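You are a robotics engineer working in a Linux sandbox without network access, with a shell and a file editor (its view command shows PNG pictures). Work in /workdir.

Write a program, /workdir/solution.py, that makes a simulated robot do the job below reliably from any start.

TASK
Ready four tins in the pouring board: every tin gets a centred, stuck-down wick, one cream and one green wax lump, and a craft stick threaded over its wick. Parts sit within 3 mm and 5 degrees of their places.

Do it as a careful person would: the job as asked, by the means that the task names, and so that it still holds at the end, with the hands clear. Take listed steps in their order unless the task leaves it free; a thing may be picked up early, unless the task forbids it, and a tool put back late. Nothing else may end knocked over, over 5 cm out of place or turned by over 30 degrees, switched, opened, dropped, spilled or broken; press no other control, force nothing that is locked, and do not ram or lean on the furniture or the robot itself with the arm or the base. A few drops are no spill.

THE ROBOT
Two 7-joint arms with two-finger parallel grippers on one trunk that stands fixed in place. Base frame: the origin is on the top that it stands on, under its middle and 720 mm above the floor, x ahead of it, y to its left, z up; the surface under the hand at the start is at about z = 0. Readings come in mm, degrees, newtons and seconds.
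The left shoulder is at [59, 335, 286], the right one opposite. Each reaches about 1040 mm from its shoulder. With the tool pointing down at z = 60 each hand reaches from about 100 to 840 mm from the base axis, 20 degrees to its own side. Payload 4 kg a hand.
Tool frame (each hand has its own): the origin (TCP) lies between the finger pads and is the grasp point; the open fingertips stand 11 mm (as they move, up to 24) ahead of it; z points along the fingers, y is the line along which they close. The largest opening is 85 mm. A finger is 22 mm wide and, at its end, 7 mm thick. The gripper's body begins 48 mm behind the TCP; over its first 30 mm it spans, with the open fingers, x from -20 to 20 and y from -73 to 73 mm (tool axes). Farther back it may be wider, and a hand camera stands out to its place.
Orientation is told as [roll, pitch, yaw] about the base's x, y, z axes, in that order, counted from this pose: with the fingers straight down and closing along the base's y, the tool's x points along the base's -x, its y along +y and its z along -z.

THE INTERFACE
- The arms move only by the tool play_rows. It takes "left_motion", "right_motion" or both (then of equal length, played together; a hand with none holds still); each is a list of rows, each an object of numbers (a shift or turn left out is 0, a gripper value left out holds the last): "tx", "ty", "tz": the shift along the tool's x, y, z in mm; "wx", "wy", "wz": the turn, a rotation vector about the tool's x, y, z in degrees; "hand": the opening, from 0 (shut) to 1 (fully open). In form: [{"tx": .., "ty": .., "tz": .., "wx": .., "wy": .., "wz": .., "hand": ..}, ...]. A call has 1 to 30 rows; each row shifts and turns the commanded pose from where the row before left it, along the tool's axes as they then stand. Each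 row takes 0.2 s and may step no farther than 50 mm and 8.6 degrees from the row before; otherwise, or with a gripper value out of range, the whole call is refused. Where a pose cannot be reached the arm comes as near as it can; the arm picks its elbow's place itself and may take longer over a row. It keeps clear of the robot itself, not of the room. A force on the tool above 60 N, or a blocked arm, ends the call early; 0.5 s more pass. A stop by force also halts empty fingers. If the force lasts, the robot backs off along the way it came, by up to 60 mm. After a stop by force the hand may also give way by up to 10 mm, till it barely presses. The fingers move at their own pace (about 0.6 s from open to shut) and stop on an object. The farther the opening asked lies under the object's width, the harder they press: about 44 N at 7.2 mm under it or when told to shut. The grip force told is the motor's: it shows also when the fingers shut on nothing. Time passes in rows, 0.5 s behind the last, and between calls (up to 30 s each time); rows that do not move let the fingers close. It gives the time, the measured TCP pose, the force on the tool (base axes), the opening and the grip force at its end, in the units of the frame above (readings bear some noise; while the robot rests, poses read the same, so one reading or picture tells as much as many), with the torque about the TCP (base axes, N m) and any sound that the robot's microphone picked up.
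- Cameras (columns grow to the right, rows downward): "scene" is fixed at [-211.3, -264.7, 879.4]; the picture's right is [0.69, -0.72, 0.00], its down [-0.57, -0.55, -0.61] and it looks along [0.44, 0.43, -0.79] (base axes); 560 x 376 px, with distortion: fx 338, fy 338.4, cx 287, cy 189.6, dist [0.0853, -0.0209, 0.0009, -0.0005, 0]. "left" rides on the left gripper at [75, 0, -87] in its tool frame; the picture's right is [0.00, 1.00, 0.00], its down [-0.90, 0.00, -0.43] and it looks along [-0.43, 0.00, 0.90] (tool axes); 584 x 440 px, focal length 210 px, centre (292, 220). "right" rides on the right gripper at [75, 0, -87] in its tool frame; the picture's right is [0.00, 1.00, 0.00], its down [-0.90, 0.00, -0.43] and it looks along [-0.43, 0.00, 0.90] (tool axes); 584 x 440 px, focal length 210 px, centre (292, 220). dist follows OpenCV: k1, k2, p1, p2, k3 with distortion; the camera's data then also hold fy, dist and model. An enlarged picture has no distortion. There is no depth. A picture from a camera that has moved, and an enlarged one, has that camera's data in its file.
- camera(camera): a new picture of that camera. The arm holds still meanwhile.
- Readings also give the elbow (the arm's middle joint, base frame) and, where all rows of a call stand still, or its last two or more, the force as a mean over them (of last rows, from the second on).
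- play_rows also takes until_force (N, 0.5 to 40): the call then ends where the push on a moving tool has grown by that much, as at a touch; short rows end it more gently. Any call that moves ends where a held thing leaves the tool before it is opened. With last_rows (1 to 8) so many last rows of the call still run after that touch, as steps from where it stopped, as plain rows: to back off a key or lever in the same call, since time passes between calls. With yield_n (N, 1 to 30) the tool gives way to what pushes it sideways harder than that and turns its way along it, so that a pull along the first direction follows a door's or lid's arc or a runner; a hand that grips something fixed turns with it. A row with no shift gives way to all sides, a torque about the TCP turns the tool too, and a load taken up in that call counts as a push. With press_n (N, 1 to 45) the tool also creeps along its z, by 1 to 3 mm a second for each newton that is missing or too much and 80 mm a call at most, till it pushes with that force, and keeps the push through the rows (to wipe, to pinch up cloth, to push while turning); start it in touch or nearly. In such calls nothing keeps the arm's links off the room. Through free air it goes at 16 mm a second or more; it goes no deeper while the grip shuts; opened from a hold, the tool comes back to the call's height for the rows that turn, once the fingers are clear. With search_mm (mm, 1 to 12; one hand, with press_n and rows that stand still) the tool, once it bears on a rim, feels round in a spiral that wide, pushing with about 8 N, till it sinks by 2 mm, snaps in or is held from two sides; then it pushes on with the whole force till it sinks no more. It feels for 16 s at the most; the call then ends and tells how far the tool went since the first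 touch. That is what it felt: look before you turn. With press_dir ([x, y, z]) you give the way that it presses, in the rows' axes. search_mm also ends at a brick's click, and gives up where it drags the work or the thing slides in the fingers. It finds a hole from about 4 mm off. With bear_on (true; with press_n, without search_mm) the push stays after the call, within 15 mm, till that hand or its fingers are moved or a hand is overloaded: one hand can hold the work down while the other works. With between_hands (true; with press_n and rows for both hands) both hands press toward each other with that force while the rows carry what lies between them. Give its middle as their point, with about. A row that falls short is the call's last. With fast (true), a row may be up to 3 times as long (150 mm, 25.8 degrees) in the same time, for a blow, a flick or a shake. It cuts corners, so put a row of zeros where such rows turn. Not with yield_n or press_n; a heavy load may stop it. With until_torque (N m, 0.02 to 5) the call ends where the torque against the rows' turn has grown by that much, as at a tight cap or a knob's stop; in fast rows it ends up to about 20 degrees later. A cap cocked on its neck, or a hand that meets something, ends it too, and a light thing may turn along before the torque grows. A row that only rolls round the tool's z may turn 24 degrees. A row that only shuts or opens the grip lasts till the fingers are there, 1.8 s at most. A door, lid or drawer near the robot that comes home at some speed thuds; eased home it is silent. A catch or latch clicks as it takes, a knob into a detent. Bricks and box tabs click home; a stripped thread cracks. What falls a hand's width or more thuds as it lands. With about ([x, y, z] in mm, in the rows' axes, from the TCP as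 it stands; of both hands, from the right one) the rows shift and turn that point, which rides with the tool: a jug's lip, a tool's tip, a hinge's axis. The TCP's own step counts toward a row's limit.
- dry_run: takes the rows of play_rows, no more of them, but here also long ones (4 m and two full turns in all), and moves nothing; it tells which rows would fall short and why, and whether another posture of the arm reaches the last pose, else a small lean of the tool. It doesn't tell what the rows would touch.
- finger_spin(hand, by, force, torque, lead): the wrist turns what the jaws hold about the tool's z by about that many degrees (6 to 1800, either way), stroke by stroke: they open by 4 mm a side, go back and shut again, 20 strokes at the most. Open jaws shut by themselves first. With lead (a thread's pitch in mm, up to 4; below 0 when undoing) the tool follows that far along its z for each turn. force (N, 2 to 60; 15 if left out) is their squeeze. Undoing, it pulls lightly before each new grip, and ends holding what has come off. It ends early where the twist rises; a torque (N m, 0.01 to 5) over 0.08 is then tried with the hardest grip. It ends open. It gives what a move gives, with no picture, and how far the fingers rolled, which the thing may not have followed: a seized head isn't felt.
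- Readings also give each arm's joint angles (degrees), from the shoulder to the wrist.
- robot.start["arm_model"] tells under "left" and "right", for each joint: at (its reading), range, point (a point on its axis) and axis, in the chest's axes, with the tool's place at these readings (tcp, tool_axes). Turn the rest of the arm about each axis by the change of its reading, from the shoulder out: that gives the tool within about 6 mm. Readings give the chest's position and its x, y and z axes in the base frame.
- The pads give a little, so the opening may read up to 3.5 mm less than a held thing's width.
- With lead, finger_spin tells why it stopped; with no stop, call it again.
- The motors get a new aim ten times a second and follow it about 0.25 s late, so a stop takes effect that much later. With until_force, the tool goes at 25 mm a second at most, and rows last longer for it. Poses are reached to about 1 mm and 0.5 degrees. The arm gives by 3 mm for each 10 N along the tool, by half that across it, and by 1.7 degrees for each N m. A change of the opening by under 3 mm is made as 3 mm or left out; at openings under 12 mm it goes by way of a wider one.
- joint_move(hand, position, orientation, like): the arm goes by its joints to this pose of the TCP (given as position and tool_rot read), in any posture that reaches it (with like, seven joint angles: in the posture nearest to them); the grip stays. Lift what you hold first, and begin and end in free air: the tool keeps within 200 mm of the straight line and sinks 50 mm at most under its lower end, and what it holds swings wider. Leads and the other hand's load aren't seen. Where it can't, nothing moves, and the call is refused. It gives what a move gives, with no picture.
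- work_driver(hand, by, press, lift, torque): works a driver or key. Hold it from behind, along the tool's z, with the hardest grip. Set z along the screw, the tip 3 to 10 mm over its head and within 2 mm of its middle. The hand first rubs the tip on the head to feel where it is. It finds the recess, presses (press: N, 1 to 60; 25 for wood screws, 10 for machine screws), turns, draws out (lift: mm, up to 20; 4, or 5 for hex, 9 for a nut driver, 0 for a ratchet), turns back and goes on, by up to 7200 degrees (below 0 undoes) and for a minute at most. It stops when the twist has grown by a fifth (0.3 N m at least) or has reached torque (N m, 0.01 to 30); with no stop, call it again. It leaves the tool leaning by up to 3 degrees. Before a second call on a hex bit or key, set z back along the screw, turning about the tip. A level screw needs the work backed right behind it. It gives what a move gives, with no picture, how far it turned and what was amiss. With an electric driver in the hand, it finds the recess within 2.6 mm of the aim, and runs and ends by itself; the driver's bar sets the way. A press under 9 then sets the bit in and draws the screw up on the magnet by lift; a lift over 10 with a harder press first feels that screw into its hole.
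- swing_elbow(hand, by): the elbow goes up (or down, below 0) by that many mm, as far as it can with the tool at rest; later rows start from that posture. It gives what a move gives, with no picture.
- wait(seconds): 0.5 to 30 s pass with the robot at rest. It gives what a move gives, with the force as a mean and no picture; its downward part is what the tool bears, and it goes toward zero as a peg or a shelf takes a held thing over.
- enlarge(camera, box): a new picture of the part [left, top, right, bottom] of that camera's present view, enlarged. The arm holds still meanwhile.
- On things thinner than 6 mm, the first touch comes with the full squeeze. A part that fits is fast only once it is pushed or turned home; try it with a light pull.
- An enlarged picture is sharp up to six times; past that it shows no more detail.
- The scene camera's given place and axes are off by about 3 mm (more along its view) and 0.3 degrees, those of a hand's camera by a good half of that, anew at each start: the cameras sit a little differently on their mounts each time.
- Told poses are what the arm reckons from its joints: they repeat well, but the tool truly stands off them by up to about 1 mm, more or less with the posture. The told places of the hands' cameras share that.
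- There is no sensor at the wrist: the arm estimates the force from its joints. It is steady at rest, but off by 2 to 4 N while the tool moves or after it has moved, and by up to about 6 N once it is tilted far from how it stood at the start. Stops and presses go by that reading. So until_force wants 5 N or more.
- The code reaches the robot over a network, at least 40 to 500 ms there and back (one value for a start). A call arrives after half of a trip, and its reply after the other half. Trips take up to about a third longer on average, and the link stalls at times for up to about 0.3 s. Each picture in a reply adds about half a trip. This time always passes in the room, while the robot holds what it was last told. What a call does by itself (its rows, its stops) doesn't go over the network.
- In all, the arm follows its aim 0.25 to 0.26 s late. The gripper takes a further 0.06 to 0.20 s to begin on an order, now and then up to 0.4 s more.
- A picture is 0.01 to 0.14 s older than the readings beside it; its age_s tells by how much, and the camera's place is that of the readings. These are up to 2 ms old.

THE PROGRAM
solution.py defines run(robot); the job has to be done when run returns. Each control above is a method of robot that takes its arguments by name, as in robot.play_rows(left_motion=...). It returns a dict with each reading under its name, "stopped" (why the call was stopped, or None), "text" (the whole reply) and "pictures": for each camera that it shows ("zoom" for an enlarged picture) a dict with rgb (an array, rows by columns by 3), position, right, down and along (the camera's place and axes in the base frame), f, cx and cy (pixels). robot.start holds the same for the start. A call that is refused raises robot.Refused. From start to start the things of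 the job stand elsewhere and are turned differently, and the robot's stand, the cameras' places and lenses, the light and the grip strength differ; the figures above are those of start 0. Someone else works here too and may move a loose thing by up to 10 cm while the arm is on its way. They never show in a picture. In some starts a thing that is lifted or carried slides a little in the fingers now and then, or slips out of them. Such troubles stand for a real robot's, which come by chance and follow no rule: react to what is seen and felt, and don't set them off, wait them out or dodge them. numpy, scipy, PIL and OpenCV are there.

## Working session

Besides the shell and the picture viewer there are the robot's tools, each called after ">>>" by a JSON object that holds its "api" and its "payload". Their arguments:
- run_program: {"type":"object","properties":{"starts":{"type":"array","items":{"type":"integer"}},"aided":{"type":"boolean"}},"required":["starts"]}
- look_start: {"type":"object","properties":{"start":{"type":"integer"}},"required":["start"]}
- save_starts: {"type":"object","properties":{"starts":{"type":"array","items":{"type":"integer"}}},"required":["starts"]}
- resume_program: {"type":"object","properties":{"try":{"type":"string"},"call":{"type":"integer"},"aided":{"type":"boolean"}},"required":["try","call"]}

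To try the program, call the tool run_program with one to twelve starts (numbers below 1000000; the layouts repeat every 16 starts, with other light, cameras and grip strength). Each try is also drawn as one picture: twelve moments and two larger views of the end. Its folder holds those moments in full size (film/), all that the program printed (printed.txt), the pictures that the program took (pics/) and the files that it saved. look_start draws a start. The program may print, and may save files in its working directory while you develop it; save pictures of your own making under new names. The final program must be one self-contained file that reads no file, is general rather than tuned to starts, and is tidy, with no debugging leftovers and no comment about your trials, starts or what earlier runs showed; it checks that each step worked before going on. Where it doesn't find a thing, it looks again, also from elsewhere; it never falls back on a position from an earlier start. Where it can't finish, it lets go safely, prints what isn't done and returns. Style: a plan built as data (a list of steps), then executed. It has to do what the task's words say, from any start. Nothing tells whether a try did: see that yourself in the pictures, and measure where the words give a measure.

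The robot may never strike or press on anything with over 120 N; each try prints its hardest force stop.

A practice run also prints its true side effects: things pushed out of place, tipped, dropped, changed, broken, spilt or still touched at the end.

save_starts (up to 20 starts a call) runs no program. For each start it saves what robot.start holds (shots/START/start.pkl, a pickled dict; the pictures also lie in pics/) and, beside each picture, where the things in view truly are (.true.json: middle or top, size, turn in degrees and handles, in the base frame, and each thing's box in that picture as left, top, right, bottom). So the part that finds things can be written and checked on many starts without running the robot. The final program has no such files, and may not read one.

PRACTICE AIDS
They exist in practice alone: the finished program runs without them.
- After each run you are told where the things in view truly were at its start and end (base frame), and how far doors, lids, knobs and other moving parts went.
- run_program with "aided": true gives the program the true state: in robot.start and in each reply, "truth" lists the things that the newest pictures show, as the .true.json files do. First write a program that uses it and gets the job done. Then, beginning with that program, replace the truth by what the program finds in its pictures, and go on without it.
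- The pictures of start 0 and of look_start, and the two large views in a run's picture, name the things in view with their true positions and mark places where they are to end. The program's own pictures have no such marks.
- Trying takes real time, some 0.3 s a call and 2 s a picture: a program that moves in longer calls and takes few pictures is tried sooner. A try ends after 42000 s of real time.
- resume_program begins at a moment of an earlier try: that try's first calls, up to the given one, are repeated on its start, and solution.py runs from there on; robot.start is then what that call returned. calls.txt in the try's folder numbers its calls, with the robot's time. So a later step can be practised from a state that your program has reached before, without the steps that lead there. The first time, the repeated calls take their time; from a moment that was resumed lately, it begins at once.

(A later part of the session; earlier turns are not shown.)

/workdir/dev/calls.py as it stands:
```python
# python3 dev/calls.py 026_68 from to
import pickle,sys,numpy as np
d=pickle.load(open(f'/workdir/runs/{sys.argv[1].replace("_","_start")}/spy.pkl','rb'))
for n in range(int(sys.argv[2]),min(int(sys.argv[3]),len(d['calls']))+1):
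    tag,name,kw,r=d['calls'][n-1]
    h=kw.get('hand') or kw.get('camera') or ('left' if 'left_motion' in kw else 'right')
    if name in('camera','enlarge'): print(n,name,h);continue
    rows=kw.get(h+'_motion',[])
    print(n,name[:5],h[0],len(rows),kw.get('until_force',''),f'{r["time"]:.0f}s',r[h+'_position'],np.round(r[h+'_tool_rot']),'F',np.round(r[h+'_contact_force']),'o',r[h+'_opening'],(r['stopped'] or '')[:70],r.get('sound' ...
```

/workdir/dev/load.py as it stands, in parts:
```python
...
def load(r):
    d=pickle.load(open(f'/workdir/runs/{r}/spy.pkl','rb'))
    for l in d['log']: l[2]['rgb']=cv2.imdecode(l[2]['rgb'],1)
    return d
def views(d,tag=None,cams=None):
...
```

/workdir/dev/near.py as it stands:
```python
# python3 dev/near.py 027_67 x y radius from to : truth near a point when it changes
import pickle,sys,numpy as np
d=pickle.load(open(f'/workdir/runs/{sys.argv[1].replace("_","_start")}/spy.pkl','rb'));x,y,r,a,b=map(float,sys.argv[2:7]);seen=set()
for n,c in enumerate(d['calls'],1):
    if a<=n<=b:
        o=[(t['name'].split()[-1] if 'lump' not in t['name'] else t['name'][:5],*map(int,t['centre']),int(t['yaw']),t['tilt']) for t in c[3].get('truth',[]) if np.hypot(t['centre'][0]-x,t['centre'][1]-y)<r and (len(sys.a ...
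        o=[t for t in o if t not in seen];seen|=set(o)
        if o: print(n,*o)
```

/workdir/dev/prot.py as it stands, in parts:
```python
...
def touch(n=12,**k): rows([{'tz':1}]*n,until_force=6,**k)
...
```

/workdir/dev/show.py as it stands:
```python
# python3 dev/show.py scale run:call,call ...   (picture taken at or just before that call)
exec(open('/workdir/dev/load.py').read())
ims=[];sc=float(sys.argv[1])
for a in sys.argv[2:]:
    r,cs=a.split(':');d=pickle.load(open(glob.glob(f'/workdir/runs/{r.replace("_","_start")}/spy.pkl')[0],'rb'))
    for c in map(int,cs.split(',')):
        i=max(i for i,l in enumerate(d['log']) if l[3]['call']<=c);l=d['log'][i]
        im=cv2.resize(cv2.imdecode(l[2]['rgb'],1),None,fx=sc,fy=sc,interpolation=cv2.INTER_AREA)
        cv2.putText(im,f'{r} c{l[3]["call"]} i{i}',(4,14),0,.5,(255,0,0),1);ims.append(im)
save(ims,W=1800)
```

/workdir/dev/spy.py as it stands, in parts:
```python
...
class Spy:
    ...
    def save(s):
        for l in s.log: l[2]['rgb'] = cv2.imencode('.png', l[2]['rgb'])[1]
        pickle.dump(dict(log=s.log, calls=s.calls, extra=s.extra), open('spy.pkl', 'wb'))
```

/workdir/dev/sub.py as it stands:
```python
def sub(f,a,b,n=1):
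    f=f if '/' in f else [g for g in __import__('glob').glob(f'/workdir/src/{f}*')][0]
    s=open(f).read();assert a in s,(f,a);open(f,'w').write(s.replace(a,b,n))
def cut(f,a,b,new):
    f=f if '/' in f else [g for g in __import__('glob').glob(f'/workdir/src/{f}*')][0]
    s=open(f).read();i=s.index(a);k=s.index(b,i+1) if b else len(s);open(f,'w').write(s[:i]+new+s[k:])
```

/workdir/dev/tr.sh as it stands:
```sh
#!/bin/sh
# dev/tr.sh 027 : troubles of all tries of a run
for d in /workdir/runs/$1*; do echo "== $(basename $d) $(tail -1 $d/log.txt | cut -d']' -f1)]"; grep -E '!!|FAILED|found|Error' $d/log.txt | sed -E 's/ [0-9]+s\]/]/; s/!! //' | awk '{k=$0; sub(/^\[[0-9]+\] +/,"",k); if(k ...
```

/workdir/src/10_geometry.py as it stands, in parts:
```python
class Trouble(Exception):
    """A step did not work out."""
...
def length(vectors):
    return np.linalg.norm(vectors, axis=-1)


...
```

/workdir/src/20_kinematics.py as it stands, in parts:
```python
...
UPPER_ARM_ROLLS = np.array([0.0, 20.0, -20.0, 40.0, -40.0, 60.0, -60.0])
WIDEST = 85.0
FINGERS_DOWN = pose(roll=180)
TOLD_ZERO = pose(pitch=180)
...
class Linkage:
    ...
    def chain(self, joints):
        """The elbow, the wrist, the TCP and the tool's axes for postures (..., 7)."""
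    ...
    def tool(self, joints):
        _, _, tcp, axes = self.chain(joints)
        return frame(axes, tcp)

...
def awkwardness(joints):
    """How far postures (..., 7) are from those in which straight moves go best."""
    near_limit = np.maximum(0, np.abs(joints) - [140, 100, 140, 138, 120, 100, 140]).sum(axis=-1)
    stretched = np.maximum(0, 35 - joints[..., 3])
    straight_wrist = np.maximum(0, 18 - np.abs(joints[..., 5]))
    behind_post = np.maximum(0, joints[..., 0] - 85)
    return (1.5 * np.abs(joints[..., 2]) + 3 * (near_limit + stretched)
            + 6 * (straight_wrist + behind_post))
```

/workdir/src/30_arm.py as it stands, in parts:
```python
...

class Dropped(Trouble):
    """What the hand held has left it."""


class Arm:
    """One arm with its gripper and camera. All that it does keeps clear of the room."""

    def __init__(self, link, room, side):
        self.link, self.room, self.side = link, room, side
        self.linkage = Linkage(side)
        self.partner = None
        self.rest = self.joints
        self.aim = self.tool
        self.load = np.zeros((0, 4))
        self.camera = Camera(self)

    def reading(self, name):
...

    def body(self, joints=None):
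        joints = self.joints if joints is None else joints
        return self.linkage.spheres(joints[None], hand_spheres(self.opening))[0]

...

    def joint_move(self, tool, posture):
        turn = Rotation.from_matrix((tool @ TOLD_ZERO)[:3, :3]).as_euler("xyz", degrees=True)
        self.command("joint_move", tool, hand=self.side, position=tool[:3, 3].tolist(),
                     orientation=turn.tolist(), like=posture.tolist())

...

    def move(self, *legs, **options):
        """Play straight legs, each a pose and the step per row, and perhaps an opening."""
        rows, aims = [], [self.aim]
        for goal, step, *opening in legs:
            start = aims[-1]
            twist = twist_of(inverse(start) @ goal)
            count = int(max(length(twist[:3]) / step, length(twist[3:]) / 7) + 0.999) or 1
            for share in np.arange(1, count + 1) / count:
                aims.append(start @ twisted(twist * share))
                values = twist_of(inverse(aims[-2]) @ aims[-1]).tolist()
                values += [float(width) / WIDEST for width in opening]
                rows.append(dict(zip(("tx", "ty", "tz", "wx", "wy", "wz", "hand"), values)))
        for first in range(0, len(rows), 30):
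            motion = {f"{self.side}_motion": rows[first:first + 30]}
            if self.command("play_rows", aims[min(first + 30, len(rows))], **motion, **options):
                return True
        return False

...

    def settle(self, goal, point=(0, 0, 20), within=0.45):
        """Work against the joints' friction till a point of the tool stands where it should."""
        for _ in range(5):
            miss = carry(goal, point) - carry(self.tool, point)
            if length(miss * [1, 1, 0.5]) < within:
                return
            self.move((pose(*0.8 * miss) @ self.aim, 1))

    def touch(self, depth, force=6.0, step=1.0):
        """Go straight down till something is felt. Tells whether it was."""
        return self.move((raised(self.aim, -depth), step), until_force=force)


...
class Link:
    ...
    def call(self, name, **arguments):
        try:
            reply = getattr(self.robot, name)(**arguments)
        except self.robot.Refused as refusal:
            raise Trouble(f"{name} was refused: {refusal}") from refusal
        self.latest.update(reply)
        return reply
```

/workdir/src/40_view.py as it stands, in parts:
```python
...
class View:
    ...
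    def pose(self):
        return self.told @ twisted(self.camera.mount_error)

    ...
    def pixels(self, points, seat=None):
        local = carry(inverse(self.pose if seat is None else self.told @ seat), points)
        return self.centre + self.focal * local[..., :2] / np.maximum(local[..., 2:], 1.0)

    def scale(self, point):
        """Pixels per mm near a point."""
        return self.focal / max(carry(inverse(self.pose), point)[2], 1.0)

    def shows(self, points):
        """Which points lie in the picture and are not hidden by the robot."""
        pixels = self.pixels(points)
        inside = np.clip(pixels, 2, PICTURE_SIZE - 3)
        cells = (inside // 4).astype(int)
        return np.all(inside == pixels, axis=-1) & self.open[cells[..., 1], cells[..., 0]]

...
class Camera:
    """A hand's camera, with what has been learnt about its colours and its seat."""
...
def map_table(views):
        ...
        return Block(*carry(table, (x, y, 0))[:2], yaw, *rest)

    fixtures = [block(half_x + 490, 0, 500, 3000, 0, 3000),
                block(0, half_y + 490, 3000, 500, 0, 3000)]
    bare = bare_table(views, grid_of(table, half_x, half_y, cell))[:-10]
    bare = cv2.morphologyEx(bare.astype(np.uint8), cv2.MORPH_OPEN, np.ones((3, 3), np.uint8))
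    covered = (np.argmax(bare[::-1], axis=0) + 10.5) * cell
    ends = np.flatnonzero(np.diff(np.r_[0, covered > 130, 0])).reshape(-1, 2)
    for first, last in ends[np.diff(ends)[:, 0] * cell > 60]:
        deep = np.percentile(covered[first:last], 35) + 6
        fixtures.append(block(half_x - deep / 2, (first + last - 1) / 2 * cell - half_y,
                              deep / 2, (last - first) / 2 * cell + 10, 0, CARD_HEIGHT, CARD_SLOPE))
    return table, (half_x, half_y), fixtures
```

View /workdir/start0/pics/000_scene.png

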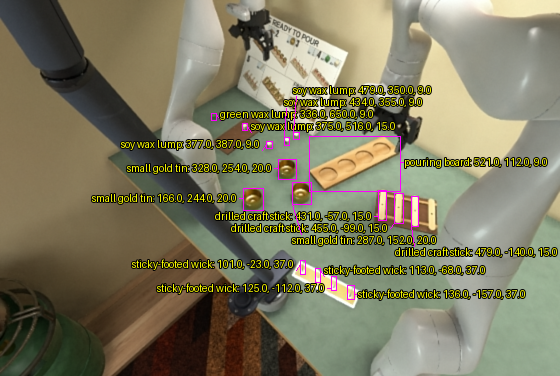

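```bash
cd /workdir && cat dev/spy.py dev/glue.py; dev/tr.sh 027; ls runs/027_start65 | head; sed -n 1,400p runs/027_start65/log.txt | grep -n -A12 "21 stick" | cut -c1-170
```

```text
# ---- dev only: record every call
import pickle, traceback
class Spy:
    def __init__(s, robot):
        s.r = robot; s.start = robot.start; s.Refused = robot.Refused; s.log = []; s.calls = []; s.tag = ''
        s.st = {k: v for k, v in robot.start.items() if k != 'pictures'}; s.truth = robot.start.get('truth'); s.extra = {}
    def __getattr__(s, name):
        def call(**kw):
            rep = getattr(s.r, name)(**kw)
            s.truth = rep.get('truth', s.truth)
            if name in ('camera', 'enlarge'):
                s.log.append((s.tag, kw['camera'], list(rep['pictures'].values())[0], dict(s.st, call=len(s.calls) + 1), rep.get('truth')))
            else:
                s.st = {k: v for k, v in rep.items() if k != 'pictures'}
            s.calls.append((s.tag, name, kw, {k: v for k, v in rep.items() if k != 'pictures'}))
            return rep
        return call
    def save(s):
        for l in s.log: l[2]['rgb'] = cv2.imencode('.png', l[2]['rgb'])[1]
        pickle.dump(dict(log=s.log, calls=s.calls, extra=s.extra), open('spy.pkl', 'wb'))
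def after(job,spy,log):
    arm=job.arms[0]
    def rows(rs,**k):
        r=job.link.call('play_rows',left_motion=rs,**k)
        if r['stopped']: arm.aim=arm.tool
        else: arm.aim=arm.aim@pose(*[sum(x.get(a,0) for x in rs) for a in ('tx','ty','tz')])
        return r['left_contact_force']
    def tilt():
        B=job.board.pose;best=None
        for slot in (1,2):
            for turn in (45,135,225,315):
                for sg in (1,-1):
                    g=B@pose(SLOTS[slot],0,38,turn)@FINGERS_DOWN;P=B@pose(z=130)
                    way=[raised(g,90),g,raised(g,110)]+[P@pose(roll=sg*a)@inverse(P)@raised(g,110) for a in (20,40,55)]
                    Q=np.array([arm.linkage.postures(t)[0] for t in way])
                    if np.isfinite(Q).all() and np.abs(np.diff(Q,axis=0)).max()<45:
                        c=awkwardness(Q).max()+.2*abs(Q[0,6]-arm.joints[6])
                        if best is None or c<best[0]: best=(c,way,Q[0],sg)
        _,way,q,sg=best
        arm.grip(68);arm.travel(way[0],q);arm.move((way[1],20));arm.grip(50)
        arm.move((way[2],15),*[(t,15) for t in way[3:]],*[(way[-1],1)]*5)
        arm.move(*[(t,15) for t in way[4:1:-1]],(raised(way[1],1),12));arm.grip(68);arm.move((way[0],25));return sg
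    def find(s,sg):
        v=job.look_into(arm,s,job.board.pose@pose(yaw=90)@FINGERS_DOWN);c=job.place_of(HANDLING[WICK],s)
        T=[t for t in spy.truth if 'footed' in t['name'] and length((t['centre']-c[:3,3])[:2])<33]
        if T: return pose(*T[0]['centre'][:2],11),T[0]['tilt']
        at,su=max((fit_level([FOOT],c@pose(x,y),v) for x,y in ((0,0),(0,-19*sg),(6,-18*sg),(-6,-18*sg))),key=lambda r:r[1]);return at,-su
    def H(p,z): return pose(*p[:2,3],z,heading(job.board.pose)+90)@FINGERS_DOWN
    exec(PROTOCOLS,env:=dict(globals(),rows=rows,arm=arm,H=H,job=job,spy=spy));order=env['order'];sg=1
    W=[find(s,sg) for s in range(4)]
    while order:
        done=[]
        for s in range(4):
            if not order or W[s][1]>6: continue
            f=order.pop(0);w=W[s][0];c=job.place_of(HANDLING[WICK],s)
            arm.move((H(w,125),30,14),(H(w,82),20));arm.grip(0);arm.move((H(w,87),2),(H(c,87),6))
            note=f(c);arm.move((H(arm.aim,125),15));done.append((s,f.__name__,note))
        if not done: break
        sg=tilt();W=[find(s,sg) for s in range(4)]
        for s,name,note in done:
            dist=apart(W[s][0],job.place_of(HANDLING[WICK],s));log('GLUE',name,'STUCK' if dist<4 else 'free',s,round(dist,1),round(W[s][1],1),note)
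== 027_start64 [716 1275s]
[66]   found [1, 4, 4, 4, 4, 4]
[109] tin 1 pressed home: the tin does not go home
[157] tin 3 set in: the tin is not as it was seen
[192] tin 4 set in: the tin is not where it was seen
[346] cream lump in tin 1: joint_move was refused: it found no way there; nothing moved
[347] cream lump in tin 1: there is no free place on the table
[364] cream lump in tin 1: joint_move was refused: it found no way there; nothing moved
[365] cream lump in tin 1: there is no free place on the table
[382] cream lump in tin 1: joint_move was refused: it found no way there; nothing moved
[383] cream lump in tin 1: there is no free place on the table
[387] cream lump in tin 1: the cream lump is not where it was seen [396]
[401] cream lump in tin 1: something stands too near the cream lump
[403] FAILED cream lump in tin 1
[471]   found [1, 4, 4, 4, 4, 4]
[534] green lump in tin 1: the green lump is off its place
[650] green lump in tin 4: the green lump was set down for a better grip
[704] stick on tin 2: no stick can be reached [706] [708] [710] [712] [714]
[716] FAILED stick on tin 2
== 027_start65 [648 1010s]
[33]   found [1, 4, 4, 4, 4, 4]
[462] green lump in tin 3: the green lump is not where it was seen
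[515] green lump in tin 4: the green lump was set down for a better grip
== 027_start67 [1433 2570s]
[35]   found [1, 4, 4, 4, 4, 4]
[52] tin 1 set in: the tin is not as it was seen
[163]   found [1, 4, 4, 4, 4, 4]
[431] cream lump in tin 4: the cream lump was set down for a better grip
[578] green lump in tin 4: the green lump was set down for a better grip
[635] stick on tin 1: the wick does not pass through the hole
[636] stick on tin 1: there is no free place on the table
[835]   found [1, 4, 3, 6, 4, 4]
[835] stick on tin 4: no stick was found
[954]   found [1, 4, 3, 6, 5, 4]
[954] stick on tin 4: no stick was found
[1073]   found [1, 4, 3, 7, 6, 4]
[1073] stick on tin 4: no stick was found
[1192]   found [1, 4, 3, 7, 7, 4]
[1192] stick on tin 4: no stick was found
[1312]   found [1, 4, 3, 7, 7, 4]
[1312] stick on tin 4: no stick was found
[1431]   found [1, 4, 3, 7, 7, 4]
[1431] stick on tin 4: no stick was found
[1433] FAILED stick on tin 4
== 027_start68 [749 1471s]
[32]   found [1, 4, 4, 5, 4, 4]
[212] wick in tin 2: it slipped out of the fingers
[275] wick in tin 4: the wick is not where it was seen [280] [285]
[310]   found [1, 4, 4, 4, 4, 6]
[325] wick in tin 4: the wick is not where it was seen
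[399]   found [1, 4, 4, 5, 5, 6]
[402] wick in tin 4: the wick is not where it was seen [407]
[409] FAILED wick in tin 4
[497] cream lump in tin 4: the cream lump is not where it was seen
[640] green lump in tin 4: the green lump was set down for a better grip
[749] FAILED stick on tin 4
== 027_start70 [694 1110s]
[39]   found [1, 4, 4, 5, 4, 5]
[98] tin 2 set in: it slipped out of the fingers
[188]   found [1, 4, 4, 5, 4, 5]
[554] green lump in tin 4: the green lump was set down for a better grip
== 027_start71 [186 383s]
[150]   found [0, 4, 4, 5, 4, 4]
[150] tin 1 set in: the board was not found [152] [154] [156] [158] [160]
[162] FAILED tin 1 set in
[162] FAILED tin 1 pressed home
[162] tin 2 set in: the board was not found [164] [166] [168] [170] [172]
[174] FAILED tin 2 set in
[174] FAILED tin 2 pressed home
[174] tin 3 set in: the board was not found [176] [178] [180] [182] [184]
[186] FAILED tin 3 set in
calls.txt
film
film.png
log.txt
pics
printed.txt
solution.py
spy.pkl
145:[547 868s] 21 stick on tin 1
146-[554 883s]   measure [324.1  69.   14.    0.    0.  140.8] 0.95
147-[559 889s]   took left cost 44 grip 0 open 17.9 inhand [ 0.3 -0.   0.5 -0.1  0.1 -0.1]
148-[561 894s]   board [393.6 219.8 151.1] [92 89]
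149-[563 896s]   hold [0.  0.  0.2] 0.72
150-[567 904s]   let go [ -0.6  -0.1   0.8  -0.5  -0.2 179.8]
151-[569 905s]   board [393.3 219.7 151.2] [88 79]
152-[569 905s]   inspected [-0.2  0.1  0.   0.   0.  -0.1] 0.92
153-[569 905s] 22 stick on tin 2
154-[576 914s]   measure [232.6 -42.4  14.    0.    0.  140.8] 0.95
155-[581 920s]   took left cost 26 grip 0 open 17.9 inhand [ 0.  -0.  -0.5 -0.  -0.  -0.2]
156-[583 924s]   board [393.9 219.7 151.1] [84 90]
157-[585 926s]   hold [-0.  -0.   0.1] 0.7
```

```bash
cd /workdir && grep -h -E "inspected.* 0\.[0-5][0-9]?$" /dev/null runs/027_*/log.txt -H | cut -c1-140; python3 dev/calls.py 027_70 94 99; python3 dev/calls.py 027_68 209 213
```

```text
runs/027_start64/log.txt:[534 998s]   inspected [-1.9 -1.3  0.   0.   0.  -1.6] 0.43
runs/027_start64/log.txt:[538 1001s]   inspected [-1.8 -1.5  0.   0.   0.   0.2] 0.37
runs/027_start64/log.txt:[570 1056s]   inspected [0.9 1.2 0.  0.  0.  3.5] 0.43
94 play_ r 5 9 215s [570.6, 59.7, 36.9] [ 0. -0. 90.] F [ 0. -2.  1.] o 78.4  
95 play_ r 1  216s [570.6, 59.7, 37.0] [ 0. -0. 90.] F [-0. -2.  1.] o 58.5  
96 enlarge right
97 play_ r 8  218s [569.9, 59.3, 131.9] [ 0. -0. 90.] F [-2. -1. -1.] o 58.5  
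98 joint r 0  221s [325.0, 128.6, 134.5] [ -0.   0. 118.] F [-2. -2.  1.] o 51.4 stopped (right hand): the held thing left the tool; the commanded pose 
99 play_ r 1  222s [329.1, 126.9, 134.6] [ -0.   0. 118.] F [-1. -2.  2.] o 59.6  
209 play_ l 6 9 424s [247.8, -204.7, 74.7] [  -0.    0. -150.] F [-0. -0. -1.] o 20.1  
210 play_ l 1  426s [247.8, -204.7, 75.0] [  -0.    0. -150.] F [-0. -0. -1.] o 2.5  
211 enlarge left
212 play_ l 8  429s [247.3, -204.9, 153.5] [  -0.    0. -150.] F [ 1.  0. -2.] o 0.0 stopped in row 8 (left hand): the held thing left the tool; the comman 
213 play_ l 1  430s [247.4, -205.0, 153.6] [  -0.    0. -150.] F [ 1.  0. -2.] o 8.1  
```

```bash
cd /workdir && python3 dev/show.py 1 027_64:534,538,570 && grep -n -E "^\[(52[0-9]|53[0-9]|56[0-9]|570) " runs/027_start64/log.txt | cut -c1-140; python3 dev/score.py 027
```

```text
132:[521 977s]   hold [ 0.  -0.   0.3] 1.0
133:[531 992s]   let go [-0.3 -0.1  3.  -0.1 -0.1 -0. ]
134:[534 998s]   board [514.3 112.9 164.8] [100  95]
135:[534 998s]   inspected [-1.9 -1.3  0.   0.   0.  -1.6] 0.43
136:[534 998s] !! green lump in tin 1: the green lump is off its place
137:[538 1001s]   board [514.1 112.8 164.8] [100  93]
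138:[538 1001s]   inspected [-1.8 -1.5  0.   0.   0.   0.2] 0.37
141:[567 1051s]   let go [ 0.3  0.1  0.4  0.1 -0.1 -0.2]
142:[570 1056s]   board [515.2 112.9 164.7] [100  88]
143:[570 1056s]   inspected [0.9 1.2 0.  0.  0.  3.5] 0.43
144:[570 1056s] 18 green lump in tin 2
027_start64 S0:? C1:[0.3, 0.3, -0.5, 28.0, 90.0] S1:? T2:[0.0, 0.0, 1.0, 0.0, 1.0] C2:? G2:? S2:? W3:[-1.9, -0.5, 2.5, -0.0, 5.0] C3:? G3:[-6.0, -0.7, 0.5, 3.0, 7.0] S3:?
027_start65 W0:? G2:? S2:? C3:?
027_start67 C0:[0.8, -1.1, 0.5, 0.0, 6.0] C2:? G2:[0.8, 1.1, 0.5, 1.0, 6.0] S2:? G3:? S3:?
027_start68 C2:? W3:? G3:? S3:?
027_start70 T0:[0.0, 0.0, 2.0, 0.0, 1.0] G2:? S2:? T3:[0.0, 0.0, 1.0, 0.0, 1.0] C3:?
027_start71 T0:? W0:? C0:? G0:? S0:? T1:? W1:? C1:? G1:? S1:? T2:? W2:? C2:? G2:? S2:? T3:? W3:? C3:? G3:? S3:?
lump radial 0.17 1.29
```

View /workdir/pics/m.png

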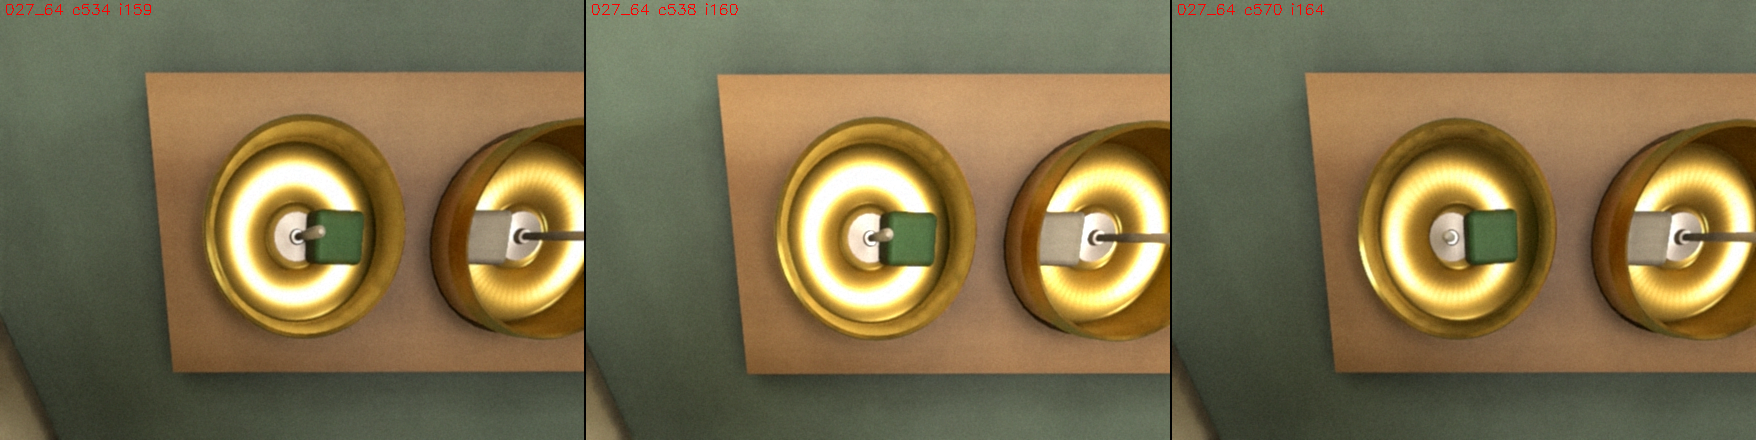

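```bash
cd /workdir && python3 dev/calls.py 027_64 556 568; python3 dev/near.py 027_64 625 83 40 515 575; grep -E "inspected|lump in|wick in" runs/027_start67/log.txt | cut -c1-100 | sed -E 's/ +/ /g' | paste - - | head -14
```

```text
556 joint l 0  1032s [620.0, 84.9, 123.8] [  0.   0. -15.] F [1. 0. 0.] o 16.0  
557 enlarge left
558 play_ l 1  1033s [623.6, 84.4, 111.0] [  0.   0. -15.] F [-0.  0.  1.] o 16.0  
559 play_ l 2  1034s [627.7, 80.5, 101.0] [ -0.  -1. -15.] F [-0.  2. 25.] o 16.0  
560 play_ l 16  1038s [619.5, 86.5, 68.4] [  0.   0. -15.] F [1. 1. 1.] o 16.0  
561 play_ l 13  1041s [622.7, 84.5, 79.5] [  0.   0. -15.] F [ 0.  1. -0.] o 16.0  
562 play_ l 3  1042s [623.5, 84.1, 83.2] [  0.   0. -15.] F [ 2.  1. -0.] o 16.0  
563 play_ l 9 7 1045s [619.9, 84.7, 47.2] [  0.   0. -15.] F [2. 2. 2.] o 16.0  
564 play_ l 1  1046s [619.7, 84.9, 45.8] [  0.   0. -15.] F [0. 2. 1.] o 16.0  
565 play_ l 6 6.0 1048s [619.7, 84.8, 41.2] [  0.   0. -15.] F [0. 2. 1.] o 16.0  
566 play_ l 1  1049s [619.8, 84.8, 41.1] [  0.   0. -15.] F [0. 2. 1.] o 18.4  
567 play_ l 8  1051s [619.2, 84.4, 125.8] [  0.   0. -15.] F [ 0.  1. -0.] o 18.8  
568 joint l 0  1052s [620.3, 85.2, 175.3] [  0.   0. -15.] F [ 1.  1. -3.] o 18.8  
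515 ('tin', 630, 82, 30, 37, 5)
520 ('green', 613, 87, 103, -105, 0)
522 ('green', 617, 86, 90, -105, 0)
523 ('green', 615, 86, 58, -108, 35) ('tin', 630, 82, 30, 37, 4)
524 ('green', 617, 85, 66, -108, 35)
525 ('green', 617, 87, 63, -108, 35)
526 ('green', 616, 86, 63, -108, 35)
527 ('green', 612, 87, 27, -108, 35) ('tin', 626, 83, 30, 37, 4)
528 ('green', 612, 87, 26, -108, 35)
529 ('green', 613, 87, 23, -107, 35)
530 ('green', 615, 86, 22, -107, 12)
548 ('green', 615, 87, 22, -107, 12)
549 ('green', 615, 87, 22, -106, 12)
551 ('green', 615, 87, 105, -106, 12)
552 ('green', 616, 88, 155, -106, 12)
555 ('green', 614, 87, 155, -105, 12)
556 ('green', 613, 87, 105, -105, 12)
557 ('green', 613, 86, 105, -106, 12)
558 ('green', 617, 86, 92, -106, 12)
559 ('green', 621, 82, 82, -106, 14) ('tin', 627, 83, 28, 37, 0)
560 ('green', 612, 88, 52, -105, 24)
561 ('green', 615, 86, 63, -105, 24)
562 ('green', 616, 86, 66, -105, 24)
563 ('green', 613, 87, 30, -105, 24)
564 ('green', 613, 87, 29, -105, 24)
565 ('green', 613, 86, 24, -105, 24)
566 ('green', 616, 85, 20, -102, 7) ('tin', 626, 82, 28, 37, 0)
567 ('green', 615, 86, 20, -102, 7) ('tin', 626, 83, 28, 37, 0)
[203 354s] 09 wick in tin 1	[227 390s] inspected [-0.6 -0.2 0. 0. 0. 0. ] 1.0
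[227 390s] 10 wick in tin 2	[256 429s] inspected [-0.2 -0.5 0. 0. 0. 0. ] 1.0
[256 429s] 11 wick in tin 3	[284 469s] inspected [0.9 0. 0. 0. 0. 0. ] 1.0
[284 469s] 12 wick in tin 4	[315 515s] inspected [-1.2 1.2 0. 0. 0. 0. ] 0.89
[315 515s] 13 cream lump in tin 1	[346 550s] inspected [ 1. 0.5 0. 0. 0. -1.4] 0.82
[346 550s] 14 cream lump in tin 2	[377 590s] inspected [-1.2 0.7 0. 0. 0. -0.7] 0.84
[377 590s] 15 cream lump in tin 3	[409 633s] inspected [ 0.2 0.4 0. 0. 0. -0.9] 0.89
[409 633s] 16 cream lump in tin 4	[431 666s] !! cream lump in tin 4: the cream lump was set down for a better grip
[478 752s] inspected [ 0.6 0.1 0. 0. 0. -3.3] 0.8	[478 752s] 17 green lump in tin 1
[505 802s] inspected [ 1. -0.3 0. 0. 0. 0.3] 0.9	[505 802s] 18 green lump in tin 2
[533 855s] inspected [-0.2 -0. 0. 0. 0. 0.2] 1.0	[533 855s] 19 green lump in tin 3
[560 893s] inspected [0.6 0.1 0. 0. 0. 0.1] 0.97	[560 893s] 20 green lump in tin 4
[578 921s] !! green lump in tin 4: the green lump was set down for a better grip	[612 972s] inspected [-0.2 0. 0. 0. 0. 0.2] 1.0
[663 1042s] inspected [0.2 0.4 0. 0. 0. 0.4] 0.96	[695 1084s] inspected [-0.7 -0.1 0. 0. 0. -0.1] 0.92
```

```bash
cd /workdir && cp -r src src_ctx4
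python3 - <<'E'
exec(open('dev/sub.py').read())
# kinematics
sub('20','''[140, 100, 140, 138, 120, 100, 140]''','''[140, 100, 140, 138, 75, 100, 140]''')
sub('20','''WIDEST = 85.0
''','''JOINT_GIVE, TOOL_GIVE = 0.74e-6, 0.33
WIDEST = 85.0
''')
# arm
sub('30','''class Dropped(Trouble):
    """What the hand held has left it."""
''','''class Dropped(Trouble):
    """What the hand held has left it."""


class Refusal(Trouble):
    """The robot did not take a call."""
''')
sub('30','''        self.load = np.zeros((0, 4))
        self.camera = Camera(self)
''','''        self.load, self.load_width = np.zeros((0, 4)), 0.0
        self.camera = Camera(self)
''')
sub('30','''    def body(self, joints=None):''','''    def spans(self, width):
        """Whether the fingers stand far enough apart for a thing of that width."""
        return self.opening >= max(width - 4.5, 0.6 * width)

    def body(self, joints=None):''')
cut('30','''    def joint_move(self''','''    def move(self''','''    def joint_move(self, tool, posture, halvings=2):
        turn = Rotation.from_matrix((tool @ TOLD_ZERO)[:3, :3]).as_euler("xyz", degrees=True)
        try:
            self.command("joint_move", tool, hand=self.side, position=tool[:3, 3].tolist(),
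                         orientation=turn.tolist(), like=posture.tolist())
        except Refusal:
            if not halvings:
                raise
            middle = (self.joints + posture) / 2
            self.joint_move(self.linkage.tool(middle), middle, halvings - 1)
            self.joint_move(tool, posture, halvings - 1)

    def command(self, name, aim, **arguments):
        """Make a call that moves the arm. Tells whether it ended at a touch that was asked for."""
        stopped = self.link.call(name, **arguments)["stopped"]
        self.aim = self.tool if stopped else aim
        self.trail = [self.trail[-1], self.tool[:3, 3]]
        if not self.spans(self.load_width) or "left the tool" in (stopped or ""):
            raise Dropped("it slipped out of the fingers")
        if stopped and "until_force" not in arguments:
            raise Trouble(f"the {self.side} arm was stopped: {stopped}")
        if not stopped and length(self.tool[:3, 3] - aim[:3, 3]) > 35:
            self.aim = self.tool
            raise Trouble(f"the {self.side} arm fell short")
        return bool(stopped)

''')
sub('30','''        self.aim = self.tool
        self.load,''','''        self.aim = self.tool
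        self.trail = [self.tool[:3, 3]] * 2
        self.load,''')
cut('30','''    def settle(self''','''    def touch(self''','''    def bearing(self, tool, force):
        """The aim at which the arm, as it gives, bears straight down on something at a tool pose."""
        push = np.array([0.0, 0.0, -force])
        levers = tool[:3, 3] - [self.linkage.shoulder, self.linkage.chain(self.joints)[0]]
        give = JOINT_GIVE * np.cross(np.cross(levers, push), levers).sum(axis=0) + TOOL_GIVE * push
        return pose(*give) @ tool

''')
sub('30','raise Trouble(f"{name} was refused','raise Refusal(f"{name} was refused')
sub('40','* cell > 60]','* cell > 200]')
E
python3 - <<'E'
exec(open('/workdir/dev/load.py').read())
d=load('027_start68');V=views(d)
W=[v for v in V if 212<v.st['call']<300 and v.shows(np.array([[263,-245,8.]]))[0]]
print([(v.st['call'],round(v.focal),round(v.scale(np.array([263,-245,8.])),1)) for v in W])
ims=[]
for v in W[:8]:
    u=v.pixels(np.array([263,-245,8.]));s=60*v.scale(np.array([263,-245,8.]))
    ims.append(cv2.resize(cv2.getRectSubPix(v.rgb,(int(2*s),int(2*s)),tuple(u)),(300,300),interpolation=cv2.INTER_CUBIC))
save(ims,W=1800)
E
```

```text
[(217, 210, np.float64(0.9)), (218, 1256, np.float64(5.7)), (221, 1257, np.float64(6.6)), (227, 1084, np.float64(6.7)), (243, 210, np.float64(0.8)), (275, 210, np.float64(0.8)), (280, 210, np.float64(1.0)), (285, 210, np.float64(1.1))]
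```

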